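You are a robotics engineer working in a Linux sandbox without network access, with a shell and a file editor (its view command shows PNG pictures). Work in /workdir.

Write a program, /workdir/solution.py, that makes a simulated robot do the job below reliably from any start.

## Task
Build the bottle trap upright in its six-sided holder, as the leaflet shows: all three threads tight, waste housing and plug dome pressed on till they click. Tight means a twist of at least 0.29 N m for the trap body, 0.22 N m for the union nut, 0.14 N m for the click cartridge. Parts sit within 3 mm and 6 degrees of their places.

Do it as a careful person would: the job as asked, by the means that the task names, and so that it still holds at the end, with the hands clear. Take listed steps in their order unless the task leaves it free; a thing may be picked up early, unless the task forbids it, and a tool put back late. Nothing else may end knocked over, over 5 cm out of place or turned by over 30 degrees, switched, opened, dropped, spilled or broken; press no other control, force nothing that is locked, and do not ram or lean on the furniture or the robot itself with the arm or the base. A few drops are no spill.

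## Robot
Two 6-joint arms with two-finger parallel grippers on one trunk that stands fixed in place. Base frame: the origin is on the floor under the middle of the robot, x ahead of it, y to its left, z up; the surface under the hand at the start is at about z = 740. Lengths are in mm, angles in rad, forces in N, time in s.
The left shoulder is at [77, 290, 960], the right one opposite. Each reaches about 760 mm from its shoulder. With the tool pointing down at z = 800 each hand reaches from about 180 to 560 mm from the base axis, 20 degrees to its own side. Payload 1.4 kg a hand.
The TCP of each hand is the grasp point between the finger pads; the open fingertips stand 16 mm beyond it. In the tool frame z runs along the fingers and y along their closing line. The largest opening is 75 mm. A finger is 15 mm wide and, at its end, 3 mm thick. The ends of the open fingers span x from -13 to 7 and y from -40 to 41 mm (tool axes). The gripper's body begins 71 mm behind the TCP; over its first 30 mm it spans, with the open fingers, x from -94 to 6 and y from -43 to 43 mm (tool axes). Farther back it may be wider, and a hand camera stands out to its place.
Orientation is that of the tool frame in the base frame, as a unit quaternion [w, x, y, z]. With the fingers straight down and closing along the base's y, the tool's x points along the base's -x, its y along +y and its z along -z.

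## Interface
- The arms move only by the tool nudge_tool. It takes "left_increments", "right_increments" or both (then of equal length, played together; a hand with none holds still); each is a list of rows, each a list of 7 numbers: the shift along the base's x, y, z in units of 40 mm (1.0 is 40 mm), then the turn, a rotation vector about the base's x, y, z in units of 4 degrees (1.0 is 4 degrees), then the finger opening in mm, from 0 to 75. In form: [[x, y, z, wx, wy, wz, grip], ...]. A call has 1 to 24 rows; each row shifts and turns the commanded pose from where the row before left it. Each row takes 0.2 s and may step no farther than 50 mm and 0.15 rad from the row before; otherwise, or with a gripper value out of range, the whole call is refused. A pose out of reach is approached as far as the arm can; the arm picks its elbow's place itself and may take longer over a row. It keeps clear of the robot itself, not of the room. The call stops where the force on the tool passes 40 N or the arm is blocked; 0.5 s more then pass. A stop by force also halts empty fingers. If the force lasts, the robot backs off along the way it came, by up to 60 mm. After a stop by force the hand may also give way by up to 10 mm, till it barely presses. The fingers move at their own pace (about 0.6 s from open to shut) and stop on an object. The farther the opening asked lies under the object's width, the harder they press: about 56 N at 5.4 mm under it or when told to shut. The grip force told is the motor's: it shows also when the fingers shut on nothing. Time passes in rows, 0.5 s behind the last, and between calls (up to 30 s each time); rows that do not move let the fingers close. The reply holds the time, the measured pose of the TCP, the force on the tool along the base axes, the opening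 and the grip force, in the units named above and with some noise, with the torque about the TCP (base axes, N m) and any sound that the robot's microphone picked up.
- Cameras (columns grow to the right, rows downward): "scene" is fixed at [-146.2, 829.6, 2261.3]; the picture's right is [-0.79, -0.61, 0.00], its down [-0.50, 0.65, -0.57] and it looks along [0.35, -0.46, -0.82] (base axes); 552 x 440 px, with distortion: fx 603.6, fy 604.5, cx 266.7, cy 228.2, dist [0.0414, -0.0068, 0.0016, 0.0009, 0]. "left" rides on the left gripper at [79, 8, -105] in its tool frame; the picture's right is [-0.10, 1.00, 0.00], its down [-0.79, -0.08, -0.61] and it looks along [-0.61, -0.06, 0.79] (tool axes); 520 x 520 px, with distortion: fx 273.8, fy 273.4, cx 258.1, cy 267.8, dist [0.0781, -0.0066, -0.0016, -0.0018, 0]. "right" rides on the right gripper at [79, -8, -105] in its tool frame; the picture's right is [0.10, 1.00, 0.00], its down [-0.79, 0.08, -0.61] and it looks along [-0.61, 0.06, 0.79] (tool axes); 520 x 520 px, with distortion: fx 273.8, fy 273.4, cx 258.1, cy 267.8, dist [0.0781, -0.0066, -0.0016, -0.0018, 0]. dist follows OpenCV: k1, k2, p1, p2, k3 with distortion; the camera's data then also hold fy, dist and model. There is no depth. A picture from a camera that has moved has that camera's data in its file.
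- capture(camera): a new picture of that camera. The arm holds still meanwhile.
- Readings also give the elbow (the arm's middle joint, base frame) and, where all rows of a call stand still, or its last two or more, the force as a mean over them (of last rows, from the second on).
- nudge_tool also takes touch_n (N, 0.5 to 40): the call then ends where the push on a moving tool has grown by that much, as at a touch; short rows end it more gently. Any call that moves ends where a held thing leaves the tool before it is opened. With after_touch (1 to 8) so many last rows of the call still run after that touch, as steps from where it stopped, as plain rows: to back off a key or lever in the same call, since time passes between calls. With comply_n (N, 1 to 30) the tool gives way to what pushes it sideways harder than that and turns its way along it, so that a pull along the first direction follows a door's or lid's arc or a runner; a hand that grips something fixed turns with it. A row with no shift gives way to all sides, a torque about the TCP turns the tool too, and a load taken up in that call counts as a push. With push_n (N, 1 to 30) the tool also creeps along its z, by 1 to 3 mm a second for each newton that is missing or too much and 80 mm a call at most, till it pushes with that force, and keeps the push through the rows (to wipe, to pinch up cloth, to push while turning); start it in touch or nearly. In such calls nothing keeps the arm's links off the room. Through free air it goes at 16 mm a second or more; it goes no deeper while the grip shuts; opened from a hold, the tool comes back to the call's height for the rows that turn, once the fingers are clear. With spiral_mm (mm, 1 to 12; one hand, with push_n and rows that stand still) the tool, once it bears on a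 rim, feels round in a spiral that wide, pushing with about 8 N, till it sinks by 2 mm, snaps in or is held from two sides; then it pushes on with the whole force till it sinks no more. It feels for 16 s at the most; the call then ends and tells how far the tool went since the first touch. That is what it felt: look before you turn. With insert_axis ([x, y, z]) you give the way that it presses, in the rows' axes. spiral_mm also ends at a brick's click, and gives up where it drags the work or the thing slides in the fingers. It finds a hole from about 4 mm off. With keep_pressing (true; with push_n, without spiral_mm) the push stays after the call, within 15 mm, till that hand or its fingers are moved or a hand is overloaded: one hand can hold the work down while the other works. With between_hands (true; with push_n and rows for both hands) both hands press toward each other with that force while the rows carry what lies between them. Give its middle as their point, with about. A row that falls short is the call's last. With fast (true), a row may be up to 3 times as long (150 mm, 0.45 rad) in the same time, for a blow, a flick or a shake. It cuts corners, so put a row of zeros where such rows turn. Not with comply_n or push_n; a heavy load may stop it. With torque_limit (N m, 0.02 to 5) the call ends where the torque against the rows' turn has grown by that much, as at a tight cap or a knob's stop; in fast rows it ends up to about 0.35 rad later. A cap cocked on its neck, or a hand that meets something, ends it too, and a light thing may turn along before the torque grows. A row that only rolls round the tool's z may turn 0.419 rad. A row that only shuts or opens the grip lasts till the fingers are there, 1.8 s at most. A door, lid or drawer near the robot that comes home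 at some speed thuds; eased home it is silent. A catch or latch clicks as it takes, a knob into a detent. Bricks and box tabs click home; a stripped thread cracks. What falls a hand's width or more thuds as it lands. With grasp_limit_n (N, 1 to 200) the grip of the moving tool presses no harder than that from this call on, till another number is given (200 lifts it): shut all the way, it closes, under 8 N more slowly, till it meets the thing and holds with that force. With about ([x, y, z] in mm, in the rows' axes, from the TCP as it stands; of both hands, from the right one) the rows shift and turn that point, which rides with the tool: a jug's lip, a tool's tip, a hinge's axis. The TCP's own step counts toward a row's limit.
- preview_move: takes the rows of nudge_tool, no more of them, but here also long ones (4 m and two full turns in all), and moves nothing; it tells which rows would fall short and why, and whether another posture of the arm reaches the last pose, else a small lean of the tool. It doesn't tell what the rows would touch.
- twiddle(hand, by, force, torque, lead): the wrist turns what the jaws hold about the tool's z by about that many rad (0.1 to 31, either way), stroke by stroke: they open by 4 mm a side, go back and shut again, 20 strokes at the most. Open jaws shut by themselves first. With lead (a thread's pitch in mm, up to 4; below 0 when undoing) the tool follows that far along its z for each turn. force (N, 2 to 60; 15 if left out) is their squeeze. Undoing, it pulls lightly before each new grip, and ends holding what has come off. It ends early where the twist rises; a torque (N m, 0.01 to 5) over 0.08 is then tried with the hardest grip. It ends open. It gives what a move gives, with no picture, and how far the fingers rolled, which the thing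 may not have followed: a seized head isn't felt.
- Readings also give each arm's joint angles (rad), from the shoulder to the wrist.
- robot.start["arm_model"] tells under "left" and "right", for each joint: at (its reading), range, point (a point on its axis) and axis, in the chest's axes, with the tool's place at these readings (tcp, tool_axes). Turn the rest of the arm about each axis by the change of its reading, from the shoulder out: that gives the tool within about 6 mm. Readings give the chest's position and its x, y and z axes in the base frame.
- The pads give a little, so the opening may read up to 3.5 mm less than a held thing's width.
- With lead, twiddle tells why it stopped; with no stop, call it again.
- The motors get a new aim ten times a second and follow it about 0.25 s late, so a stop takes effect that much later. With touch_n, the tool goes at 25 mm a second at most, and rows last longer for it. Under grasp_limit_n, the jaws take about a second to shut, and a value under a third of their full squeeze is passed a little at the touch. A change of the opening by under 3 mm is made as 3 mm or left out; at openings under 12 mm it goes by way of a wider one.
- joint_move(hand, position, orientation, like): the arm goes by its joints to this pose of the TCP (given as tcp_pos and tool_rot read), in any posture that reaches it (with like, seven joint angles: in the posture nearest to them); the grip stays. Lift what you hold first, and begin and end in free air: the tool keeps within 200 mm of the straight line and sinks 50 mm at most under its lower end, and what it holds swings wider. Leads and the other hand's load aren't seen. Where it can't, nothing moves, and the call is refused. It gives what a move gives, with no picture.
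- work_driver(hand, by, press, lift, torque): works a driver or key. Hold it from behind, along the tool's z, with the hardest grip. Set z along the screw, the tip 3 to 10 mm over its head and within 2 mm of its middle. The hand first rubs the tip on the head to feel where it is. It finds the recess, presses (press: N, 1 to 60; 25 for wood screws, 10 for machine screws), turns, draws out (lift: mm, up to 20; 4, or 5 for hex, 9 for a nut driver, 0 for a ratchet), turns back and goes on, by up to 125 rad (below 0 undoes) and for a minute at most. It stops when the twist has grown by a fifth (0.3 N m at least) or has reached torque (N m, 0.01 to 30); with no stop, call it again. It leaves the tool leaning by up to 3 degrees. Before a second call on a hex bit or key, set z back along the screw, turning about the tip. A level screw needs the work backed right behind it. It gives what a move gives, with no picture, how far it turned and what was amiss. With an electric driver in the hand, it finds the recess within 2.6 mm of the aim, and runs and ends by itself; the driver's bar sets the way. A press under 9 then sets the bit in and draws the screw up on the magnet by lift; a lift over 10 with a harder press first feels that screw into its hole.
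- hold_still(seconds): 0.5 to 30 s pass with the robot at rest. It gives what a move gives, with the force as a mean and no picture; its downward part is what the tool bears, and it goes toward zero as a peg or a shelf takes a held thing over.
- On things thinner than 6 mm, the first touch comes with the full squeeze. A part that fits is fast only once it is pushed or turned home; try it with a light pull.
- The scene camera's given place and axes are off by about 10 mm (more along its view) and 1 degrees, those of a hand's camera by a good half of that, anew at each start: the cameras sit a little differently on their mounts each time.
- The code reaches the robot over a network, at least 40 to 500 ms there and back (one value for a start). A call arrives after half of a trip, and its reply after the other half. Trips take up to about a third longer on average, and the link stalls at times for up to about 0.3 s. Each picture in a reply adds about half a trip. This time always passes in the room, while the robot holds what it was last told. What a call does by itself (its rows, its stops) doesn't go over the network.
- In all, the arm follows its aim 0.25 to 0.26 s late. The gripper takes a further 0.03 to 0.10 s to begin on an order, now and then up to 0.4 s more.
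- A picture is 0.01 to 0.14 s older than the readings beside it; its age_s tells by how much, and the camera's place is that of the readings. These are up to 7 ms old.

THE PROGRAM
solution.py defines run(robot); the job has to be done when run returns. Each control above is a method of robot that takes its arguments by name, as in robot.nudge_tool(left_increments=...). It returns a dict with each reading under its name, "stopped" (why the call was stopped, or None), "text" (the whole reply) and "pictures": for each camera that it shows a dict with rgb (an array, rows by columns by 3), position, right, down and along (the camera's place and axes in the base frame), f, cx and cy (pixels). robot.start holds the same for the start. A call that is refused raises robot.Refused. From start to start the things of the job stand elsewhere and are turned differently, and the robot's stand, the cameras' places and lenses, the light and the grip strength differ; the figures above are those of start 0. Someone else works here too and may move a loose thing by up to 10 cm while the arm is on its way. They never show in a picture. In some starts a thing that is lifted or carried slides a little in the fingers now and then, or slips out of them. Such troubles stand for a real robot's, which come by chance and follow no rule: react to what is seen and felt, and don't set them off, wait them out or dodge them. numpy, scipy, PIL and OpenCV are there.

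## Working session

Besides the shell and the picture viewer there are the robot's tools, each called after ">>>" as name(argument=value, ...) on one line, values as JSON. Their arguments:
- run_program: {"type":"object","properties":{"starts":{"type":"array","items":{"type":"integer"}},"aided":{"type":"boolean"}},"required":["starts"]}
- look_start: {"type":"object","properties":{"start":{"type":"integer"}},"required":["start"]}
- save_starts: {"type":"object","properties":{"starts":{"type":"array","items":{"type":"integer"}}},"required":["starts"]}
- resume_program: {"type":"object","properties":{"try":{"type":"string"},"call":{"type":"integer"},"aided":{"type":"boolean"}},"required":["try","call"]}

Start 0 reads:
time: 0.0
left_tcp_pos: [306.1, 135.8, 960.2]
left_tool_rot: [0.002, 0.001, 1.0, 0.0]
left_contact_force: [0.7, 0.2, -0.1]
left_torque: [0.01, -0.03, -0.01]
left_finger_gap: 74.9
left_grasp_force: 0.0
left_joint angles: [0.517, 0.232, 0.0, 1.642, 1.264, 1.573, 0.515]
left_elbow: [130.2, 259.9, 1217.0]
right_tcp_pos: [302.1, -142.7, 1017.2]
right_tool_rot: [0.001, -0.001, 1.0, 0.003]
right_contact_force: [-0.2, 0.4, 0.2]
right_torque: [0.02, 0.02, 0.0]
right_finger_gap: 74.9
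right_grasp_force: 0.0
right_joint angles: [0.501, 0.215, 0.0, 1.438, 1.484, 1.567, 0.499]
right_elbow: [127.0, -263.1, 1217.7]
chest position: [0.1, 0.0, 960.0]
chest axes: [[1.0, -0.0002, 0.0], [0.0002, 1.0, 0.0], [0.0, 0.0, 1.0]]
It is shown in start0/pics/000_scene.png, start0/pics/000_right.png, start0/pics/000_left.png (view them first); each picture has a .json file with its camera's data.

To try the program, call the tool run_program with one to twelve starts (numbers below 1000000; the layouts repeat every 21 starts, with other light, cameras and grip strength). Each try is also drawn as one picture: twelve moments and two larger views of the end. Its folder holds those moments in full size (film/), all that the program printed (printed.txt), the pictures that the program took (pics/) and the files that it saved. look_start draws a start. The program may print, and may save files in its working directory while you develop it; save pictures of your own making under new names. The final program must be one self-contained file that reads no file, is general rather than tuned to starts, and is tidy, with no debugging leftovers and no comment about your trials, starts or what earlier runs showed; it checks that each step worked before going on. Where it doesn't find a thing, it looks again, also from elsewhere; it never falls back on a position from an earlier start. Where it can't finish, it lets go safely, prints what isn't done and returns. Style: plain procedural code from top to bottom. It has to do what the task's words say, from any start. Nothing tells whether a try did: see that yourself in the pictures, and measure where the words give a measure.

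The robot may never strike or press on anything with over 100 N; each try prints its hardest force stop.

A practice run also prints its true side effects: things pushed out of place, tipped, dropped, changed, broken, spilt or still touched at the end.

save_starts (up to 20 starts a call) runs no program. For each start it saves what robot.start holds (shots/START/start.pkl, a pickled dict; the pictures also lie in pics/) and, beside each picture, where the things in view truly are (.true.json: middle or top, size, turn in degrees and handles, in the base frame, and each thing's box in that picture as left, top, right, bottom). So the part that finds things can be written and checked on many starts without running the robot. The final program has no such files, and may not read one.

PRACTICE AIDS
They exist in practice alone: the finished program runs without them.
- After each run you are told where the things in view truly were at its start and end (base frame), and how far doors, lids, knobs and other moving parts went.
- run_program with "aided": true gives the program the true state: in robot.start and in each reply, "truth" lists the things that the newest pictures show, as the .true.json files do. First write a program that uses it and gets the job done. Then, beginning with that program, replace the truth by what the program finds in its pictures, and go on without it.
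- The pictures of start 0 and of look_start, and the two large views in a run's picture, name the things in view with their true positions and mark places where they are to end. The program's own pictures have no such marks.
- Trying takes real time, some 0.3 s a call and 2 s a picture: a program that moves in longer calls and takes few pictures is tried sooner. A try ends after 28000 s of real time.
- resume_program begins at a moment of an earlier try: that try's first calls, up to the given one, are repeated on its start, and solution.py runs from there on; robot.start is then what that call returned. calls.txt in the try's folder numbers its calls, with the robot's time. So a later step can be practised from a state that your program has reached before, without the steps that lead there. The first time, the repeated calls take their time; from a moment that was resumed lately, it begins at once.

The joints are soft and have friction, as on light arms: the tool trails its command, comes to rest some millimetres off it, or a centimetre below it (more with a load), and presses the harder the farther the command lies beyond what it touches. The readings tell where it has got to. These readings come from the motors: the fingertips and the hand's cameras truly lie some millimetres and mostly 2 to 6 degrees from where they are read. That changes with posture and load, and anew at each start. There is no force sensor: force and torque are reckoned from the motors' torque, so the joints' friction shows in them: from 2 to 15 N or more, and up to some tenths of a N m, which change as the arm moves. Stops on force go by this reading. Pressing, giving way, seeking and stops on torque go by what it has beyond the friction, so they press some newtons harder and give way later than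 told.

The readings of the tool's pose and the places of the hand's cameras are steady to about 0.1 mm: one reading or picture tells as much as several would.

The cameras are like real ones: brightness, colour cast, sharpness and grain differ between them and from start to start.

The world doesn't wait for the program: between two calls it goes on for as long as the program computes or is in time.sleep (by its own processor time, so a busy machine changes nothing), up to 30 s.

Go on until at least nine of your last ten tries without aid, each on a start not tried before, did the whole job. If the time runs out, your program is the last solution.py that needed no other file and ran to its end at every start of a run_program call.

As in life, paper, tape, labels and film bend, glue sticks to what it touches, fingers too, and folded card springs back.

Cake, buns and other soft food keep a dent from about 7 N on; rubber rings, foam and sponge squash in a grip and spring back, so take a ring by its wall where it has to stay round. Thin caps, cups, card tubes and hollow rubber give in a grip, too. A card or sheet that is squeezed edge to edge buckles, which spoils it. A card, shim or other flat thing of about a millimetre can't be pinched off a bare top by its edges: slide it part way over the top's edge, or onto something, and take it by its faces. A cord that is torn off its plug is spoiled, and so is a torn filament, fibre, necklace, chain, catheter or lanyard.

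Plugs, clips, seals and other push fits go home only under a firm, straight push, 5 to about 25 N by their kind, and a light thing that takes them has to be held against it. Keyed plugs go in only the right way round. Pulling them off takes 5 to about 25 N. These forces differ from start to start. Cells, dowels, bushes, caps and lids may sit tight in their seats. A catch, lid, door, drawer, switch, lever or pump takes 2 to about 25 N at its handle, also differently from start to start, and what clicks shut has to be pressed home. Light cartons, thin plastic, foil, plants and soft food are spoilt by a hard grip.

```bash
cd /workdir && ls -laR . | head -50 && cat start0/pics/*.json
```

```text
.:
total 16
drwxr-xr-x  4 agent agent 4096 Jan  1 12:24 .
drwxr-xr-x 22 root  root  4096 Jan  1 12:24 ..
drwxr-xr-x  2 agent agent 4096 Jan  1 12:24 pics
drwxr-xr-x  3 agent agent 4096 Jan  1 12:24 start0

./pics:
total 8
drwxr-xr-x 2 agent agent 4096 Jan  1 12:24 .
drwxr-xr-x 4 agent agent 4096 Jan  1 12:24 ..

./start0:
total 12
drwxr-xr-x 3 agent agent 4096 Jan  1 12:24 .
drwxr-xr-x 4 agent agent 4096 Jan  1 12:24 ..
drwxr-xr-x 2 agent agent 4096 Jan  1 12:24 pics

./start0/pics:
total 996
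drwxr-xr-x 2 agent agent   4096 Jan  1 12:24 .
drwxr-xr-x 3 agent agent   4096 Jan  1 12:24 ..
-rw-r--r-- 1 agent agent    277 Jan  1  1970 000_left.json
-rw-r--r-- 1 agent agent 284370 Jan  1  1970 000_left.png
-rw-r--r-- 1 agent agent    276 Jan  1  1970 000_right.json
-rw-r--r-- 1 agent agent 378225 Jan  1  1970 000_right.png
-rw-r--r-- 1 agent agent    275 Jan  1  1970 000_scene.json
-rw-r--r-- 1 agent agent 329198 Jan  1  1970 000_scene.png
{"position": [226.6, 143.0, 1064.6], "right": [0.0992, 0.9951, 0.0009], "down": [0.7837, -0.0787, 0.6162], "along": [0.6132, -0.0604, -0.7876], "f": 273.8, "cx": 258.1, "cy": 267.8, "fy": 273.4, "dist": [0.0781, -0.0066, -0.0016, -0.0018, 0], "model": "radial", "age_s": 0.031}{"position": [222.6, -150.9, 1121.7], "right": [-0.0996, 0.995, 0.0057], "down": [0.7847, 0.0751, 0.6154], "along": [0.6118, 0.0657, -0.7882], "f": 273.8, "cx": 258.1, "cy": 267.8, "fy": 273.4, "dist": [0.0781, -0.0066, -0.0016, -0.0018, 0], "model": "radial", "age_s": 0.018}{"position": [-146.2, 829.6, 2261.3], "right": [-0.7948, -0.6069, 0.0], "down": [-0.4974, 0.6514, -0.573], "along": [0.3477, -0.4554, -0.8196], "f": 603.6, "cx": 266.7, "cy": 228.2, "fy": 604.5, "dist": [0.0414, -0.0068, 0.0016, 0.0009, 0], "model": "radial", "age_s": 0.099}
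```

View /workdir/start0/pics/000_scene.png

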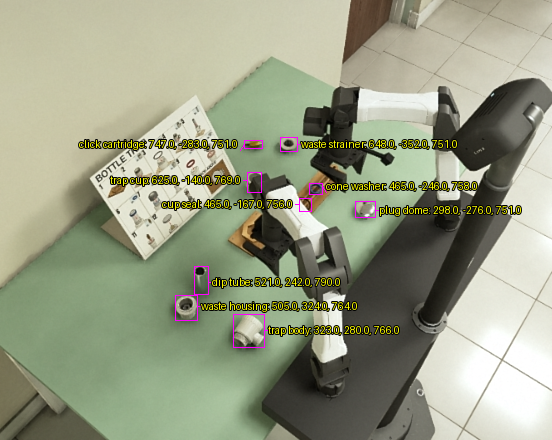

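View /workdir/start0/pics/000_right.png

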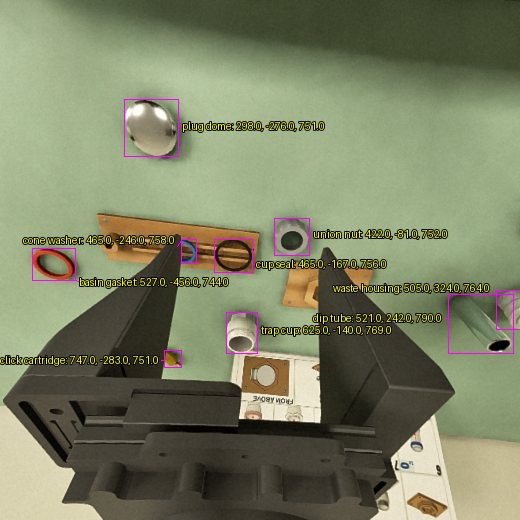

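View /workdir/start0/pics/000_left.png

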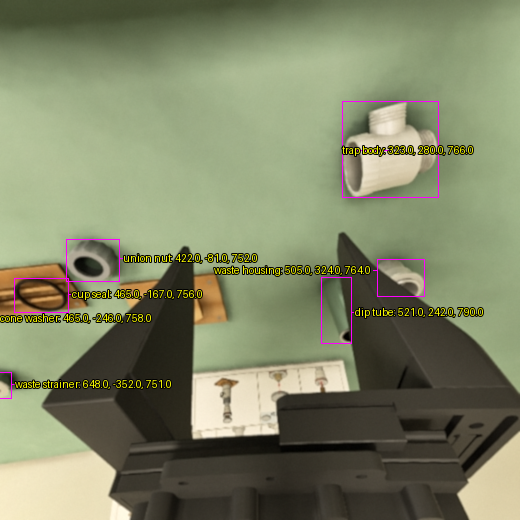

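>>> save_starts(starts=[0,1,2,3,4,5,6,7,8,9,10,11,12,13,14,15,16,17,18,19])

```text
shots/0: start.pkl, pics/000_scene.true.json, pics/000_right.true.json, pics/000_left.true.json
shots/1: start.pkl, pics/000_scene.true.json, pics/000_right.true.json, pics/000_left.true.json
shots/2: start.pkl, pics/000_scene.true.json, pics/000_right.true.json, pics/000_left.true.json
shots/3: start.pkl, pics/000_scene.true.json, pics/000_right.true.json, pics/000_left.true.json
shots/4: start.pkl, pics/000_scene.true.json, pics/000_right.true.json, pics/000_left.true.json
shots/5: start.pkl, pics/000_scene.true.json, pics/000_right.true.json, pics/000_left.true.json
shots/6: start.pkl, pics/000_scene.true.json, pics/000_right.true.json, pics/000_left.true.json
shots/7: start.pkl, pics/000_scene.true.json, pics/000_right.true.json, pics/000_left.true.json
shots/8: start.pkl, pics/000_scene.true.json, pics/000_right.true.json, pics/000_left.true.json
shots/9: start.pkl, pics/000_scene.true.json, pics/000_right.true.json, pics/000_left.true.json
shots/10: start.pkl, pics/000_scene.true.json, pics/000_right.true.json, pics/000_left.true.json
shots/11: start.pkl, pics/000_scene.true.json, pics/000_right.true.json, pics/000_left.true.json
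shots/12: start.pkl, pics/000_scene.true.json, pics/000_right.true.json, pics/000_left.true.json
shots/13: start.pkl, pics/000_scene.true.json, pics/000_right.true.json, pics/000_left.true.json
shots/14: start.pkl, pics/000_scene.true.json, pics/000_right.true.json, pics/000_left.true.json
shots/15: start.pkl, pics/000_scene.true.json, pics/000_right.true.json, pics/000_left.true.json
shots/16: start.pkl, pics/000_scene.true.json, pics/000_right.true.json, pics/000_left.true.json
shots/17: start.pkl, pics/000_scene.true.json, pics/000_right.true.json, pics/000_left.true.json
shots/18: start.pkl, pics/000_scene.true.json, pics/000_right.true.json, pics/000_left.true.json
shots/19: start.pkl, pics/000_scene.true.json, pics/000_right.true.json, pics/000_left.true.json
```

>>> look_start(start=1)

```text
time: 0.0
left_tcp_pos: [235.7, 488.2, 990.8]
left_tool_rot: [-0.001, -0.001, 1.0, 0.005]
left_contact_force: [0.1, 0.3, 0.1]
left_torque: [0.01, -0.02, 0.04]
left_finger_gap: 75.1
left_grasp_force: 0.0
left_joint angles: [-0.703, 0.061, 0.0, 1.721, 1.354, 1.58, -0.702]
left_elbow: [87.2, 323.1, 1223.9]
right_tcp_pos: [281.9, -433.4, 959.7]
right_tool_rot: [-0.002, 0.002, 1.0, -0.004]
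right_contact_force: [1.0, 0.3, 0.0]
right_torque: [0.0, 0.0, 0.02]
right_finger_gap: 75.1
right_grasp_force: 0.0
right_joint angles: [-0.461, 0.099, 0.0, 1.803, 1.239, 1.58, -0.457]
right_elbow: [101.0, -320.0, 1223.0]
chest position: [-0.1, -0.1, 959.9]
chest axes: [[1.0, 0.0, 0.0], [0.0, 1.0, 0.0], [0.0, 0.0, 1.0]]
head pan, tilt: [0.105, 1.037]
pictures: runs/002_start1/pics/000_scene.png, runs/002_start1/pics/000_right.png, runs/002_start1/pics/000_left.png
```

```bash
cd /workdir && python3 -c "
import json,pickle
for c in ['scene','left','right']:
    d=json.load(open(f'shots/0/pics/000_{c}.true.json'))
    print(c)
    print(json.dumps(d)[:6000])
s=pickle.load(open('shots/0/start.pkl','rb'))
for k,v in s.items():
    if k!='pictures': print(k, v)
print(s['pictures']['left'].keys())
"; nproc; free -g; python3 -V; pip list 2>/dev/null
```

```text
scene
{"time_s": 0.0, "things": [{"name": "trap cup", "centre": [625.0, -140.0, 769.0], "size": [56.0, 56.0, 58.0], "yaw": -100.0, "tilt": 0, "foot_top_z": [740.0, 798.0], "box": [247, 172, 261, 192]}, {"name": "cup seal", "centre": [465.0, -167.0, 756.0], "size": [60.0, 60.0, 4.0], "yaw": -90.0, "tilt": 0, "foot_top_z": [754.0, 758.0], "box": [299, 198, 311, 211]}, {"name": "dip tube", "centre": [521.0, 242.0, 790.0], "size": [32.0, 32.0, 100.0], "yaw": -168.0, "tilt": 0, "foot_top_z": [740.0, 840.0], "box": [194, 266, 208, 294]}, {"name": "cone washer", "centre": [465.0, -246.0, 758.0], "size": [41.0, 41.0, 8.0], "yaw": -94.0, "tilt": 0, "foot_top_z": [754.0, 762.0], "box": [309, 183, 322, 194]}, {"name": "basin gasket", "centre": [527.0, -456.0, 744.0], "size": [58.0, 58.0, 8.0], "yaw": 50.0, "tilt": 0, "foot_top_z": [740.0, 748.0]}, {"name": "waste strainer", "centre": [648.0, -352.0, 751.0], "size": [60.0, 60.0, 22.0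], "yaw": -124.0, "tilt": 0, "foot_top_z": [740.0, 762.0], "box": [280, 137, 297, 151]}, {"name": "trap body", "centre": [323.0, 280.0, 766.0], "size": [77.0, 60.0, 72.0], "yaw": -175.0, "tilt": 92, "foot_top_z": [725.0, 806.0], "box": [233, 314, 264, 347]}, {"name": "union nut", "centre": [422.0, -81.0, 752.0], "size": [52.0, 52.0, 24.0], "yaw": -147.0, "tilt": 0, "foot_top_z": [740.0, 764.0]}, {"name": "waste housing", "centre": [505.0, 324.0, 764.0], "size": [58.0, 58.0, 49.0], "yaw": 59.0, "tilt": 0, "foot_top_z": [740.0, 789.0], "box": [175, 295, 197, 320]}, {"name": "click cartridge", "centre": [747.0, -283.0, 751.0], "size": [22.0, 22.0, 58.0], "yaw": 42.0, "tilt": 90, "foot_top_z": [740.0, 762.0], "box": [244, 140, 262, 148]}, {"name": "plug dome", "centre": [298.0, -276.0, 751.0], "size": [58.0, 58.0, 22.0], "yaw": -166.0, "tilt": 0, "foot_top_z": [740.0, 762.0], "box": [355, 201, 375, 217]}]}
left
{"time_s": 0.0, "things": [{"name": "trap cup", "centre": [625.0, -140.0, 769.0], "size": [56.0, 56.0, 58.0], "yaw": -100.0, "tilt": 0, "foot_top_z": [740.0, 798.0]}, {"name": "cup seal", "centre": [465.0, -167.0, 756.0], "size": [60.0, 60.0, 4.0], "yaw": -90.0, "tilt": 0, "foot_top_z": [754.0, 758.0], "box": [14, 278, 68, 312]}, {"name": "dip tube", "centre": [521.0, 242.0, 790.0], "size": [32.0, 32.0, 100.0], "yaw": -168.0, "tilt": 0, "foot_top_z": [740.0, 840.0], "box": [321, 277, 351, 343]}, {"name": "cone washer", "centre": [465.0, -246.0, 758.0], "size": [41.0, 41.0, 8.0], "yaw": -94.0, "tilt": 0, "foot_top_z": [754.0, 762.0], "box": [-12, 295, -1, 316]}, {"name": "basin gasket", "centre": [527.0, -456.0, 744.0], "size": [58.0, 58.0, 8.0], "yaw": 50.0, "tilt": 0, "foot_top_z": [740.0, 748.0]}, {"name": "waste strainer", "centre": [648.0, -352.0, 751.0], "size":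 [60.0, 60.0, 22.0], "yaw": -124.0, "tilt": 0, "foot_top_z": [740.0, 762.0], "box": [-15, 372, 11, 398]}, {"name": "trap body", "centre": [323.0, 280.0, 766.0], "size": [77.0, 60.0, 72.0], "yaw": -175.0, "tilt": 92, "foot_top_z": [725.0, 806.0], "box": [342, 101, 438, 197]}, {"name": "union nut", "centre": [422.0, -81.0, 752.0], "size": [52.0, 52.0, 24.0], "yaw": -147.0, "tilt": 0, "foot_top_z": [740.0, 764.0], "box": [66, 239, 119, 281]}, {"name": "waste housing", "centre": [505.0, 324.0, 764.0], "size": [58.0, 58.0, 49.0], "yaw": 59.0, "tilt": 0, "foot_top_z": [740.0, 789.0], "box": [377, 259, 424, 296]}, {"name": "click cartridge", "centre": [747.0, -283.0, 751.0], "size": [22.0, 22.0, 58.0], "yaw": 42.0, "tilt": 90, "foot_top_z": [740.0, 762.0]}, {"name": "plug dome", "centre": [298.0, -276.0, 751.0], "size": [58.0, 58.0, 22.0], "yaw": -166.0, "tilt": 0, "foot_top_z": [740.0, 762.0]}]}
right
{"time_s": 0.0, "things": [{"name": "trap cup", "centre": [625.0, -140.0, 769.0], "size": [56.0, 56.0, 58.0], "yaw": -100.0, "tilt": 0, "foot_top_z": [740.0, 798.0], "box": [226, 312, 257, 353]}, {"name": "cup seal", "centre": [465.0, -167.0, 756.0], "size": [60.0, 60.0, 4.0], "yaw": -90.0, "tilt": 0, "foot_top_z": [754.0, 758.0], "box": [214, 239, 252, 272]}, {"name": "dip tube", "centre": [521.0, 242.0, 790.0], "size": [32.0, 32.0, 100.0], "yaw": -168.0, "tilt": 0, "foot_top_z": [740.0, 840.0], "box": [448, 294, 513, 353]}, {"name": "cone washer", "centre": [465.0, -246.0, 758.0], "size": [41.0, 41.0, 8.0], "yaw": -94.0, "tilt": 0, "foot_top_z": [754.0, 762.0], "box": [181, 239, 196, 263]}, {"name": "basin gasket", "centre": [527.0, -456.0, 744.0], "size": [58.0, 58.0, 8.0], "yaw": 50.0, "tilt": 0, "foot_top_z": [740.0, 748.0], "box": [32, 248, 75, 280]}, {"name": "waste strainer",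 "centre": [648.0, -352.0, 751.0], "size": [60.0, 60.0, 22.0], "yaw": -124.0, "tilt": 0, "foot_top_z": [740.0, 762.0]}, {"name": "trap body", "centre": [323.0, 280.0, 766.0], "size": [77.0, 60.0, 72.0], "yaw": -175.0, "tilt": 92, "foot_top_z": [725.0, 806.0]}, {"name": "union nut", "centre": [422.0, -81.0, 752.0], "size": [52.0, 52.0, 24.0], "yaw": -147.0, "tilt": 0, "foot_top_z": [740.0, 764.0], "box": [274, 218, 309, 255]}, {"name": "waste housing", "centre": [505.0, 324.0, 764.0], "size": [58.0, 58.0, 49.0], "yaw": 59.0, "tilt": 0, "foot_top_z": [740.0, 789.0], "box": [496, 290, 526, 329]}, {"name": "click cartridge", "centre": [747.0, -283.0, 751.0], "size": [22.0, 22.0, 58.0], "yaw": 42.0, "tilt": 90, "foot_top_z": [740.0, 762.0], "box": [164, 350, 181, 367]}, {"name": "plug dome", "centre": [298.0, -276.0, 751.0], "size": [58.0, 58.0, 22.0], "yaw": -166.0, "tilt": 0, "foot_top_z": [740.0, 762.0], "box": [124, 99, 178, 156]}]}
stopped None
text time: 0.0
left_tcp_pos: [306.1, 135.8, 960.2]
left_tool_rot: [0.002, 0.001, 1.0, 0.0]
left_contact_force: [0.7, 0.2, -0.1]
left_torque: [0.01, -0.03, -0.01]
left_finger_gap: 74.9
left_grasp_force: 0.0
left_joint angles: [0.517, 0.232, 0.0, 1.642, 1.264, 1.573, 0.515]
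left_elbow: [130.2, 259.9, 1217.0]
right_tcp_pos: [302.1, -142.7, 1017.2]
right_tool_rot: [0.001, -0.001, 1.0, 0.003]
right_contact_force: [-0.2, 0.4, 0.2]
right_torque: [0.02, 0.02, 0.0]
right_finger_gap: 74.9
right_grasp_force: 0.0
right_joint angles: [0.501, 0.215, 0.0, 1.438, 1.484, 1.567, 0.499]
right_elbow: [127.0, -263.1, 1217.7]
chest position: [0.1, 0.0, 960.0]
chest axes: [[1.0, -0.0002, 0.0], [0.0002, 1.0, 0.0], [0.0, 0.0, 1.0]]
time 0.0
left_tcp_pos [306.1, 135.8, 960.2]
left_tool_rot [0.002, 0.001, 1.0, 0.0]
left_contact_force [0.7, 0.2, -0.1]
left_torque [0.01, -0.03, -0.01]
left_finger_gap 74.9
left_grasp_force 0.0
left_joint angles [0.517, 0.232, 0.0, 1.642, 1.264, 1.573, 0.515]
left_elbow [130.2, 259.9, 1217.0]
right_tcp_pos [302.1, -142.7, 1017.2]
right_tool_rot [0.001, -0.001, 1.0, 0.003]
right_contact_force [-0.2, 0.4, 0.2]
right_torque [0.02, 0.02, 0.0]
right_finger_gap 74.9
right_grasp_force 0.0
right_joint angles [0.501, 0.215, 0.0, 1.438, 1.484, 1.567, 0.499]
right_elbow [127.0, -263.1, 1217.7]
chest position [0.1, 0.0, 960.0]
chest axes [[1.0, -0.0002, 0.0], [0.0002, 1.0, 0.0], [0.0, 0.0, 1.0]]
arm_model {'left': {'at': [0.51679, 0.23248, 0.0, 1.64253, 1.26309, 1.57307, 0.51452], 'range': [[-2.58309, 3.01942], [-1.53589, 2.05949], [0.0, 0.0], [0.03491, 3.05433], [-1.53589, 1.53589], [0.03491, 3.10669], [-2.05949, 2.05949]], 'point': [[60.0, 300.0, -40.9], [77.4, 290.1, 0.0], [77.4, 290.1, 0.0], [130.3, 260.1, 256.9], [349.1, 135.7, 240.7], [383.7, 116.1, 166.9], [349.5, 135.6, 131.4]], 'axis': [[0.0, 0.0, -1.0], [0.494, 0.8694, 0.0], [0.0, 0.0, 0.0], [0.494, 0.8694, 0.0], [0.494, 0.8694, 0.0], [0.8694, -0.494, 0.0034], [-0.0041, -0.0004, 1.0]], 'slides': [False, False, False, False, False, False, False], 'tcp': [306.0, 135.8, 0.3], 'tool_axes': [[-1.0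, 0.0022, -0.0041], [0.0022, 1.0, 0.0004], [0.0041, 0.0004, -1.0]]}, 'right': {'at': [0.50073, 0.21502, 0.0, 1.43798, 1.4837, 1.56661, 0.49916], 'range': [[-2.58309, 3.01942], [-1.53589, 2.05949], [0.0, 0.0], [0.03491, 3.05433], [-1.53589, 1.53589], [0.03491, 3.10669], [-2.05949, 2.05949]], 'point': [[60.0, -300.0, -40.9], [77.5, -290.4, 0.0], [77.5, -290.4, 0.0], [126.9, -263.3, 257.9], [345.4, -143.7, 297.6], [380.4, -124.6, 223.8], [345.9, -143.4, 188.3]], 'axis': [[0.0, 0.0, 1.0], [-0.4801, 0.8772, 0.0], [0.0, 0.0, 0.0], [-0.4801, 0.8772, 0.0], [-0.4801, 0.8772, 0.0], [-0.8772, -0.4801, -0.0049], [0.0023, 0.006, -1.0]], 'slides': [False, False, False, False, False, False, False], 'tcp': [302.2, -142.6, 57.2], 'tool_axes': [[-1.0, -0.0016, -0.0023], [-0.0016, 1.0, 0.006], [0.0023, 0.006, -1.0]]}}
dict_keys(['position', 'right', 'down', 'along', 'f', 'cx', 'cy', 'fy', 'dist', 'model', 'age_s', 'rgb'])
2
               total        used        free      shared  buff/cache   available
Mem:               3           0           3           0           0           3
Swap:              0           0           0
Python 3.13.15
```

View /workdir/runs/002_start1/pics/000_scene.png

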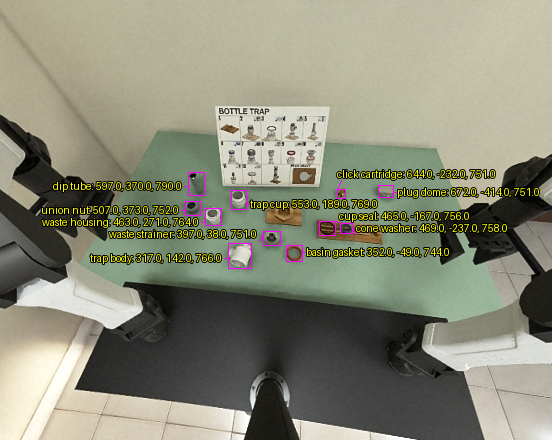

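```bash
cd /workdir && mkdir -p dev && python3 -c "
import json,pickle,numpy as np
from PIL import Image
ims=[]
for i in range(20):
    s=pickle.load(open(f'shots/{i}/start.pkl','rb'))
    p=s['pictures']
    print(i,[ (k,v['rgb'].shape, round(v['f'],1)) for k,v in p.items()], p['scene']['position'],p['scene']['along'], s['left_tcp_pos'], s['right_tcp_pos'], s['chest position'])
    ims.append(p['scene']['rgb'])
H=max(i.shape[0] for i in ims);W=max(i.shape[1] for i in ims)
for k in range(0,20,6):
    M=np.zeros((H*2,W*3,3),np.uint8)
    for j,im in enumerate(ims[k:k+6]):
        M[(j//3)*H:(j//3)*H+im.shape[0],(j%3)*W:(j%3)*W+im.shape[1]]=im
    Image.fromarray(M).save(f'dev/m{k}.png')
"
python3 -c "
import json
for i in range(20):
    d=json.load(open(f'/workdir/shots/{i}/pics/000_scene.true.json'))
    print(i)
    for t in d['things']: print('   ',t['name'],t['centre'],t['size'],t['yaw'],t['tilt'],t['foot_top_z'])
" > dev/truth.txt; head -60 dev/truth.txt
```

```text
0 [('scene', (440, 552, 3), 603.6), ('right', (520, 520, 3), 273.8), ('left', (520, 520, 3), 273.8)] [-146.2  829.6 2261.3] [ 0.3477 -0.4554 -0.8196] [306.1, 135.8, 960.2] [302.1, -142.7, 1017.2] [0.1, 0.0, 960.0]
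1 [('scene', (440, 552, 3), 216.3), ('right', (520, 520, 3), 273.8), ('left', (520, 520, 3), 273.8)] [  28.6    7.8 1477.2] [ 0.5058  0.053  -0.861 ] [235.7, 488.2, 990.8] [281.9, -433.4, 959.7] [-0.1, -0.1, 959.9]
2 [('scene', (440, 552, 3), 218.5), ('right', (520, 520, 3), 273.8), ('left', (520, 520, 3), 273.8)] [  34.5   10.9 1483.9] [ 0.5745  0.0779 -0.8148] [232.4, 603.9, 959.9] [273.1, -12.7, 960.6] [0.0, 0.0, 960.0]
3 [('scene', (440, 552, 3), 603.6), ('right', (520, 520, 3), 273.8), ('left', (520, 520, 3), 273.8)] [ -34.2  929.9 2187.5] [ 0.278  -0.5644 -0.7773] [298.2, 396.1, 957.3] [351.9, -258.7, 960.3] [-0.1, 0.1, 960.0]
4 [('scene', (440, 552, 3), 251.1), ('right', (520, 520, 3), 273.8), ('left', (520, 520, 3), 273.8)] [2.0200e+01 1.0000e+00 1.4697e+03] [ 0.4133  0.0061 -0.9106] [312.6, 291.8, 985.0] [298.1, -401.7, 956.7] [0.0, -0.1, 960.1]
5 [('scene', (440, 552, 3), 219.1), ('right', (520, 520, 3), 273.8), ('left', (520, 520, 3), 273.8)] [  32.6  -41.3 1493.5] [ 0.5912 -0.3108 -0.7442] [309.7, 372.9, 958.4] [183.5, -531.9, 959.5] [-0.1, -0.0, 959.9]
6 [('scene', (440, 552, 3), 267.4), ('right', (520, 520, 3), 273.8), ('left', (520, 520, 3), 273.8)] [2.0700e+01 1.4000e+00 1.4701e+03] [ 0.4193  0.0086 -0.9078] [254.4, 465.8, 1005.1] [267.2, -458.7, 960.4] [-0.1, 0.0, 960.0]
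7 [('scene', (440, 552, 3), 287.5), ('right', (520, 520, 3), 273.8), ('left', (520, 520, 3), 273.8)] [  34.2    3.9 1482.7] [ 0.5673  0.0274 -0.823 ] [326.7, 219.4, 986.5] [276.4, -437.7, 959.0] [0.1, -0.1, 960.0]
8 [('scene', (440, 552, 3), 235.4), ('right', (520, 520, 3), 273.8), ('left', (520, 520, 3), 273.8)] [  21.8  -20.5 1473.5] [ 0.443  -0.1346 -0.8864] [317.4, 104.2, 960.2] [253.6, -471.2, 985.3] [-0.2, -0.0, 959.9]
9 [('scene', (440, 552, 3), 210.1), ('right', (520, 520, 3), 273.8), ('left', (520, 520, 3), 273.8)] [  29.9   11.9 1479. ] [ 0.5227  0.0816 -0.8486] [320.7, 229.6, 999.3] [294.7, -405.8, 957.5] [-0.1, -0.0, 959.9]
10 [('scene', (440, 552, 3), 276.8), ('right', (520, 520, 3), 273.8), ('left', (520, 520, 3), 273.8)] [  28.2   19.3 1478.8] [ 0.51    0.1325 -0.8499] [296.1, 407.1, 960.2] [312.1, -360.2, 958.3] [-0.1, 0.1, 959.9]
11 [('scene', (440, 552, 3), 248.4), ('right', (520, 520, 3), 273.8), ('left', (520, 520, 3), 273.8)] [  38.6    5.4 1488. ] [ 0.6186  0.0396 -0.7847] [311.6, 242.6, 960.2] [295.5, -402.8, 957.7] [-0.1, -0.2, 960.0]
12 [('scene', (440, 552, 3), 603.6), ('right', (520, 520, 3), 273.8), ('left', (520, 520, 3), 273.8)] [-347.4  725.9 2190.1] [ 0.4776 -0.3875 -0.7885] [330.1, 216.7, 960.2] [286.1, -424.4, 959.1] [-0.0, 0.0, 959.9]
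13 [('scene', (440, 552, 3), 281.7), ('right', (520, 520, 3), 273.8), ('left', (520, 520, 3), 273.8)] [  30.8  -17.8 1481. ] [ 0.5367 -0.1246 -0.8345] [315.5, 114.0, 983.7] [245.2, -479.9, 1028.6] [0.1, -0.1, 959.8]
14 [('scene', (440, 552, 3), 603.6), ('right', (520, 520, 3), 273.8), ('left', (520, 520, 3), 273.8)] [-917.5  663.7 2313.2] [ 0.6556 -0.3096 -0.6887] [207.6, 512.7, 1000.7] [299.1, -399.9, 979.6] [-0.1, -0.0, 960.1]
15 [('scene', (440, 552, 3), 286.9), ('right', (520, 520, 3), 273.8), ('left', (520, 520, 3), 273.8)] [  25.7   12.3 1475.2] [ 0.4777  0.0813 -0.8747] [227.7, 494.3, 1025.1] [285.9, -423.0, 992.1] [0.0, -0.0, 960.1]
16 [('scene', (440, 552, 3), 603.6), ('right', (520, 520, 3), 273.8), ('left', (520, 520, 3), 273.8)] [ -91.3  916.  2149.4] [ 0.3154 -0.5636 -0.7635] [309.5, 375.1, 958.6] [352.9, -374.0, 960.2] [0.2, -0.1, 960.0]
17 [('scene', (440, 552, 3), 272.8), ('right', (520, 520, 3), 273.8), ('left', (520, 520, 3), 273.8)] [ 3.1000e+01 -4.0000e-01  1.4793e+03] [ 0.531  -0.0031 -0.8474] [301.4, 143.7, 983.4] [279.7, -439.3, 959.3] [-0.2, 0.0, 960.0]
18 [('scene', (440, 552, 3), 603.6), ('right', (520, 520, 3), 273.8), ('left', (520, 520, 3), 273.8)] [-154.1  785.9 2175.9] [ 0.349 -0.478 -0.806] [302.5, 140.5, 960.5] [270.3, -448.6, 959.3] [-0.1, -0.0, 960.0]
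19 [('scene', (440, 552, 3), 240.7), ('right', (520, 520, 3), 273.8), ('left', (520, 520, 3), 273.8)] [  22.5   18.5 1473.5] [ 0.4479  0.121  -0.8859] [282.7, 276.8, 1031.9] [303.1, -391.0, 959.6] [0.3, -0.2, 959.9]
0
    trap cup [625.0, -140.0, 769.0] [56.0, 56.0, 58.0] -100.0 0 [740.0, 798.0]
    cup seal [465.0, -167.0, 756.0] [60.0, 60.0, 4.0] -90.0 0 [754.0, 758.0]
    dip tube [521.0, 242.0, 790.0] [32.0, 32.0, 100.0] -168.0 0 [740.0, 840.0]
    cone washer [465.0, -246.0, 758.0] [41.0, 41.0, 8.0] -94.0 0 [754.0, 762.0]
    basin gasket [527.0, -456.0, 744.0] [58.0, 58.0, 8.0] 50.0 0 [740.0, 748.0]
    waste strainer [648.0, -352.0, 751.0] [60.0, 60.0, 22.0] -124.0 0 [740.0, 762.0]
    trap body [323.0, 280.0, 766.0] [77.0, 60.0, 72.0] -175.0 92 [725.0, 806.0]
    union nut [422.0, -81.0, 752.0] [52.0, 52.0, 24.0] -147.0 0 [740.0, 764.0]
    waste housing [505.0, 324.0, 764.0] [58.0, 58.0, 49.0] 59.0 0 [740.0, 789.0]
    click cartridge [747.0, -283.0, 751.0] [22.0, 22.0, 58.0] 42.0 90 [740.0, 762.0]
    plug dome [298.0, -276.0, 751.0] [58.0, 58.0, 22.0] -166.0 0 [740.0, 762.0]
1
    trap cup [553.0, 189.0, 769.0] [56.0, 56.0, 58.0] -149.0 0 [740.0, 798.0]
    cup seal [465.0, -167.0, 756.0] [60.0, 60.0, 4.0] -90.0 0 [754.0, 758.0]
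    dip tube [597.0, 370.0, 790.0] [32.0, 32.0, 100.0] 178.0 0 [740.0, 840.0]
    cone washer [469.0, -237.0, 758.0] [41.0, 41.0, 8.0] -91.0 0 [754.0, 762.0]
    basin gasket [352.0, -49.0, 744.0] [58.0, 58.0, 8.0] 95.0 0 [740.0, 748.0]
    waste strainer [397.0, 38.0, 751.0] [60.0, 60.0, 22.0] -173.0 0 [740.0, 762.0]
    trap body [317.0, 142.0, 766.0] [77.0, 60.0, 72.0] 79.0 92 [725.0, 806.0]
    union nut [507.0, 373.0, 752.0] [52.0, 52.0, 24.0] 146.0 0 [740.0, 764.0]
    waste housing [463.0, 271.0, 764.0] [58.0, 58.0, 49.0] -91.0 0 [740.0, 789.0]
    click cartridge [644.0, -232.0, 751.0] [22.0, 22.0, 58.0] 151.0 90 [740.0, 762.0]
    plug dome [672.0, -414.0, 751.0] [58.0, 58.0, 22.0] 20.0 0 [740.0, 762.0]
2
    trap cup [345.0, 480.0, 769.0] [56.0, 56.0, 58.0] 66.0 0 [740.0, 798.0]
    cup seal [460.0, -67.0, 756.0] [60.0, 60.0, 4.0] -90.0 0 [754.0, 758.0]
    dip tube [500.0, 250.0, 790.0] [32.0, 32.0, 100.0] -41.0 0 [740.0, 840.0]
    cone washer [465.0, -135.0, 758.0] [41.0, 41.0, 8.0] -90.0 0 [754.0, 762.0]
    basin gasket [271.0, -179.0, 744.0] [58.0, 58.0, 8.0] 97.0 0 [740.0, 748.0]
    trap body [365.0, 134.0, 766.0] [77.0, 60.0, 72.0] -43.0 92 [725.0, 806.0]
    union nut [499.0, 351.0, 752.0] [52.0, 52.0, 24.0] 89.0 0 [740.0, 764.0]
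    waste housing [709.0, 383.0, 764.0] [58.0, 58.0, 49.0] -10.0 0 [740.0, 789.0]
    click cartridge [545.0, -31.0, 751.0] [22.0, 22.0, 58.0] -23.0 90 [740.0, 762.0]
    plug dome [347.0, -50.0, 751.0] [58.0, 58.0, 22.0] -135.0 0 [740.0, 762.0]
3
    trap cup [386.0, -95.0, 769.0] [56.0, 56.0, 58.0] 112.0 0 [740.0, 798.0]
    cup seal [356.0, -299.0, 756.0] [60.0, 60.0, 4.0] -138.0 0 [754.0, 758.0]
    dip tube [588.0, -27.0, 790.0] [32.0, 32.0, 100.0] 158.0 0 [740.0, 840.0]
    cone washer [304.0, -354.0, 758.0] [41.0, 41.0, 8.0] -135.0 0 [754.0, 762.0]
    basin gasket [626.0, -97.0, 744.0] [58.0, 58.0, 8.0] -161.0 0 [740.0, 748.0]
    waste strainer [438.0, -432.0, 751.0] [60.0, 60.0, 22.0] 71.0 0 [740.0, 762.0]
    trap body [686.0, -160.0, 766.0] [77.0, 60.0, 72.0] -142.0 92 [725.0, 806.0]
    union nut [402.0, -204.0, 752.0] [52.0, 52.0, 24.0] -18.0 0 [740.0, 764.0]
    waste housing [711.0, -22.0, 764.0] [58.0, 58.0, 49.0] 124.0 0 [740.0, 789.0]
    click cartridge [501.0, -279.0, 759.0] [22.0, 22.0, 58.0] -12.0 90 [748.0, 770.0]
    plug dome [382.0, -580.0, 751.0] [58.0, 58.0, 22.0] 154.0 0 [740.0, 762.0]
    leaflet [751.0, -384.0, 873.0] [420.0, 193.0, 265.0] -126.0 0 [740.0, 1005.0]
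4
    trap cup [582.0, 220.0, 769.0] [56.0, 56.0, 58.0] -92.0 0 [740.0, 798.0]
    cup seal [465.0, -67.0, 756.0] [60.0, 60.0, 4.0] -90.0 0 [754.0, 758.0]
    dip tube [535.0, 350.0, 790.0] [32.0, 32.0, 100.0] 80.0 0 [740.0, 840.0]
    cone washer [461.0, -156.0, 758.0] [41.0, 41.0, 8.0] -90.0 0 [754.0, 762.0]
    basin gasket [565.0, -330.0, 744.0] [58.0, 58.0, 8.0] -114.0 0 [740.0, 748.0]
    waste strainer [386.0, 62.0, 751.0] [60.0, 60.0, 22.0] -11.0 0 [740.0, 762.0]
    trap body [376.0, 333.0, 766.0] [77.0, 60.0, 72.0] -132.0 92 [725.0, 806.0]
    union nut [645.0, 116.0, 752.0] [52.0, 52.0, 24.0] 27.0 0 [740.0, 764.0]
    waste housing [482.0, 447.0, 764.0] [58.0, 58.0, 49.0] -172.0 0 [740.0, 789.0]
    click cartridge [638.0, -213.0, 751.0] [22.0, 22.0, 58.0] 82.0 90 [740.0, 762.0]
    plug dome [599.0, -86.0, 751.0] [58.0, 58.0, 22.0] -59.0 0 [740.0, 762.0]
```

>>> save_starts(starts=[20,21,22,23,24,25,26,27,28,29,30,31,32,33,34,35,36,37,38,39])

```text
shots/20: start.pkl, pics/000_scene.true.json, pics/000_right.true.json, pics/000_left.true.json
shots/21: start.pkl, pics/000_scene.true.json, pics/000_right.true.json, pics/000_left.true.json
shots/22: start.pkl, pics/000_scene.true.json, pics/000_right.true.json, pics/000_left.true.json
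shots/23: start.pkl, pics/000_scene.true.json, pics/000_right.true.json, pics/000_left.true.json
shots/24: start.pkl, pics/000_scene.true.json, pics/000_right.true.json, pics/000_left.true.json
shots/25: start.pkl, pics/000_scene.true.json, pics/000_right.true.json, pics/000_left.true.json
shots/26: start.pkl, pics/000_scene.true.json, pics/000_right.true.json, pics/000_left.true.json
shots/27: start.pkl, pics/000_scene.true.json, pics/000_right.true.json, pics/000_left.true.json
shots/28: start.pkl, pics/000_scene.true.json, pics/000_right.true.json, pics/000_left.true.json
shots/29: start.pkl, pics/000_scene.true.json, pics/000_right.true.json, pics/000_left.true.json
shots/30: start.pkl, pics/000_scene.true.json, pics/000_right.true.json, pics/000_left.true.json
shots/31: start.pkl, pics/000_scene.true.json, pics/000_right.true.json, pics/000_left.true.json
shots/32: start.pkl, pics/000_scene.true.json, pics/000_right.true.json, pics/000_left.true.json
shots/33: start.pkl, pics/000_scene.true.json, pics/000_right.true.json, pics/000_left.true.json
shots/34: start.pkl, pics/000_scene.true.json, pics/000_right.true.json, pics/000_left.true.json
shots/35: start.pkl, pics/000_scene.true.json, pics/000_right.true.json, pics/000_left.true.json
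shots/36: start.pkl, pics/000_scene.true.json, pics/000_right.true.json, pics/000_left.true.json
shots/37: start.pkl, pics/000_scene.true.json, pics/000_right.true.json, pics/000_left.true.json
shots/38: start.pkl, pics/000_scene.true.json, pics/000_right.true.json, pics/000_left.true.json
shots/39: start.pkl, pics/000_scene.true.json, pics/000_right.true.json, pics/000_left.true.json
```

View /workdir/dev/m0.png

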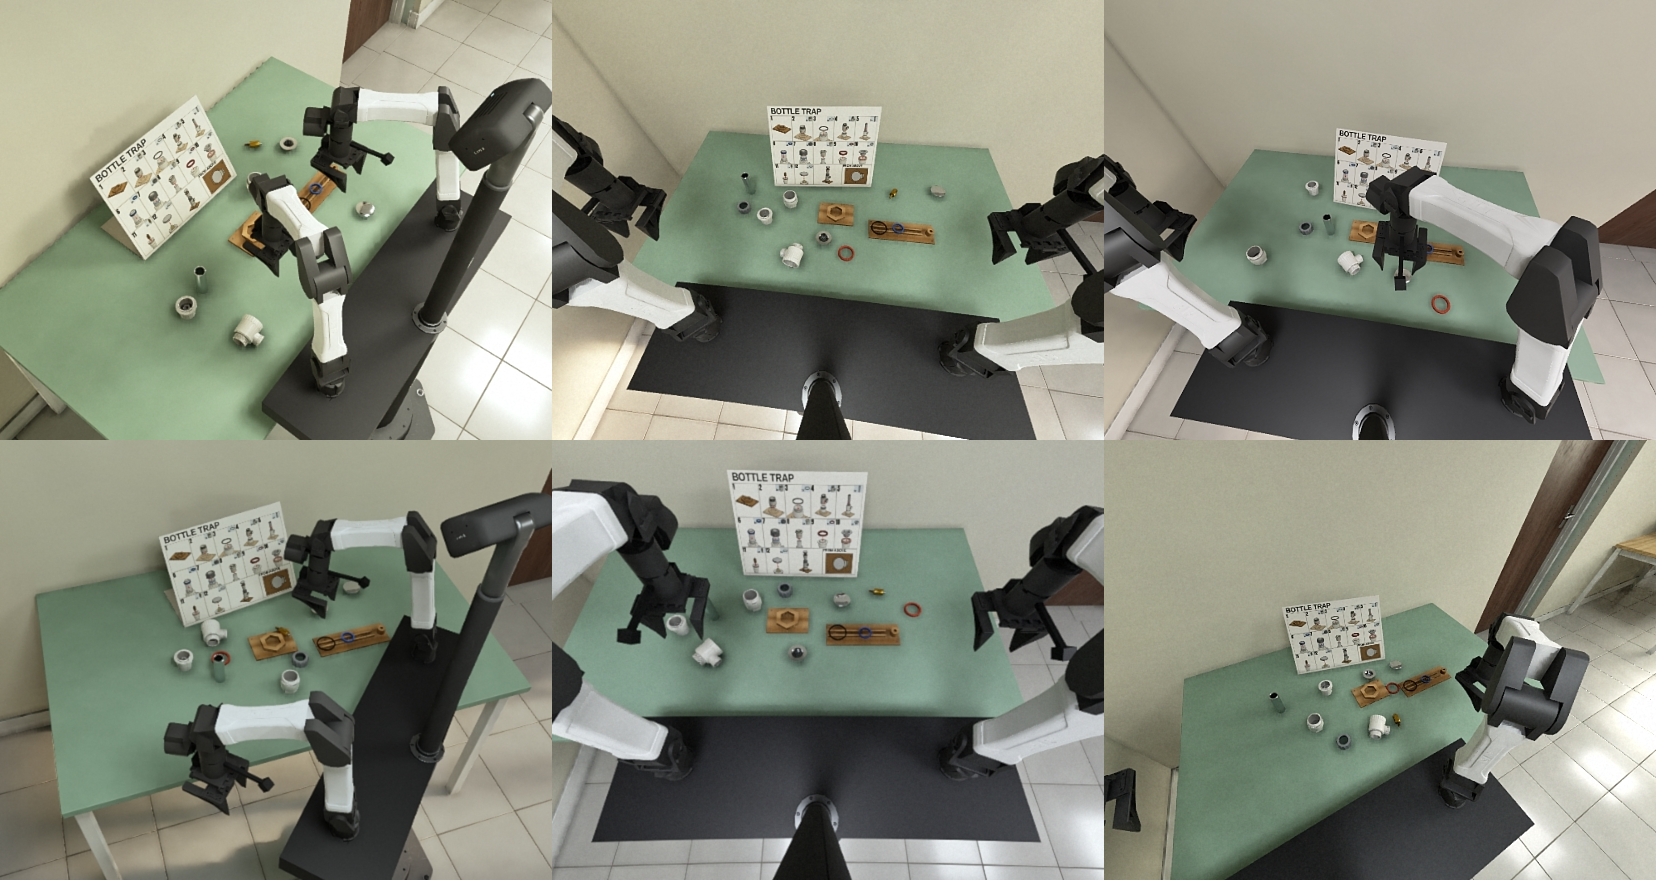

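```bash
cd /workdir
python3 -c "import cv2,scipy,numpy;print(cv2.__version__,scipy.__version__,numpy.__version__)"; python3 -c "import torch" ; python3 -c "import sklearn"; python3 -c "import matplotlib"; python3 -c "import numba"; which gcc g++ cc clang
```

```text
4.12.0 1.16.1 2.3.5Traceback (most recent call last):
  File "<string>", line 1, in <module>
    import torch
ModuleNotFoundError: No module named 'torch'
Traceback (most recent call last):
  File "<string>", line 1, in <module>
    import sklearn
ModuleNotFoundError: No module named 'sklearn'
Traceback (most recent call last):
  File "<string>", line 1, in <module>
    import matplotlib
ModuleNotFoundError: No module named 'matplotlib'
Traceback (most recent call last):
  File "<string>", line 1, in <module>
    import numba
ModuleNotFoundError: No module named 'numba'
which: no gcc in (/usr/local/sbin:/usr/local/bin:/usr/sbin:/usr/bin:/sbin:/bin)
which: no g++ in (/usr/local/sbin:/usr/local/bin:/usr/sbin:/usr/bin:/sbin:/bin)
which: no cc in (/usr/local/sbin:/usr/local/bin:/usr/sbin:/usr/bin:/sbin:/bin)
which: no clang in (/usr/local/sbin:/usr/local/bin:/usr/sbin:/usr/bin:/sbin:/bin)
```

```bash
cd /workdir && cat dev/truth.txt | awk '{print}' | grep -E "leaflet|holder|rack|^[0-9]|seal" | paste -sd' ' | sed 's/ \([0-9]\+\)     /\n\1 /g' | head -30
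cat > solution.py <<'EOF'
import numpy as np
from scipy.spatial.transform import Rotation as Rot
from PIL import Image

def quat_R(q): return Rot.from_quat([q[1],q[2],q[3],q[0]]).as_matrix()
DOWN=np.diag([-1.,1,-1])
def run(robot):
    st=robot.start
    print([m for m in dir(robot) if not m.startswith('_')])
    cmd={h:[np.array(st[h+'_tcp_pos']),quat_R(st[h+'_tool_rot'])] for h in ('left','right')}
    def move(h,p,R,g=75):
        p0,R0=cmd[h]
        d=np.array(p)-p0; w=Rot.from_matrix(R@R0.T).as_rotvec()
        n=int(max(1,np.ceil(np.linalg.norm(d)/30),np.ceil(np.linalg.norm(w)/0.12)))
        row=list(d/n/40)+list(np.degrees(w)/n/4)+[g]
        r=robot.nudge_tool(**{h+'_increments':[row]*n})
        cmd[h]=[np.array(p,float),R]
        print(r['text']); print(list(r['pictures'].keys()))
        return r
    def rot(ax,a): return Rot.from_euler(ax,a,degrees=True).as_matrix()
    r=move('left',[450,150,1080],rot('y',-35)@DOWN)
    r=robot.capture(camera='left'); print(r['text'])
    for y in (210,90,-20):
        for (x,z) in ((640,1090),(610,990),(580,910)):
            r=move('left',[x,y,z],rot('y',-40)@DOWN)
            r=robot.capture(camera='left')
EOF
```

```text
0     cup seal [465.0, -167.0, 756.0] [60.0, 60.0, 4.0] -90.0 0 [754.0, 758.0]
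1 cup seal [465.0, -167.0, 756.0] [60.0, 60.0, 4.0] -90.0 0 [754.0, 758.0]
2 cup seal [460.0, -67.0, 756.0] [60.0, 60.0, 4.0] -90.0 0 [754.0, 758.0]
3 cup seal [356.0, -299.0, 756.0] [60.0, 60.0, 4.0] -138.0 0 [754.0, 758.0]     leaflet [751.0, -384.0, 873.0] [420.0, 193.0, 265.0] -126.0 0 [740.0, 1005.0]
4 cup seal [465.0, -67.0, 756.0] [60.0, 60.0, 4.0] -90.0 0 [754.0, 758.0]
5 cup seal [465.0, -467.0, 756.0] [60.0, 60.0, 4.0] -90.0 0 [754.0, 758.0]
6 cup seal [465.0, -217.0, 756.0] [60.0, 60.0, 4.0] -90.0 0 [754.0, 758.0]
7 cup seal [465.0, -117.0, 756.0] [60.0, 60.0, 4.0] -90.0 0 [754.0, 758.0]
8 cup seal [465.0, -267.0, 756.0] [60.0, 60.0, 4.0] -90.0 0 [754.0, 758.0]
9 cup seal [470.0, -62.0, 756.0] [60.0, 60.0, 4.0] -95.0 0 [754.0, 758.0]
10 cup seal [465.0, -67.0, 756.0] [60.0, 60.0, 4.0] -90.0 0 [754.0, 758.0]
11 cup seal [462.0, -67.0, 756.0] [60.0, 60.0, 4.0] -90.0 0 [754.0, 758.0]
12 cup seal [466.0, -161.0, 756.0] [60.0, 60.0, 4.0] -91.0 0 [754.0, 758.0]
13 cup seal [515.0, -317.0, 756.0] [60.0, 60.0, 4.0] -90.0 0 [754.0, 758.0]
14 cup seal [462.0, -61.0, 756.0] [60.0, 60.0, 4.0] -92.0 0 [754.0, 758.0]
15 cup seal [467.0, -69.0, 756.0] [60.0, 60.0, 4.0] -91.0 0 [754.0, 758.0]
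16 cup seal [352.0, -305.0, 756.0] [60.0, 60.0, 4.0] -135.0 0 [754.0, 758.0]
17 cup seal [465.0, -167.0, 756.0] [60.0, 60.0, 4.0] -90.0 0 [754.0, 758.0]
18 cup seal [465.0, -267.0, 756.0] [60.0, 60.0, 4.0] -90.0 0 [754.0, 758.0]
19 cup seal [465.0, -67.0, 756.0] [60.0, 60.0, 4.0] -90.0 0 [754.0, 758.0]
```

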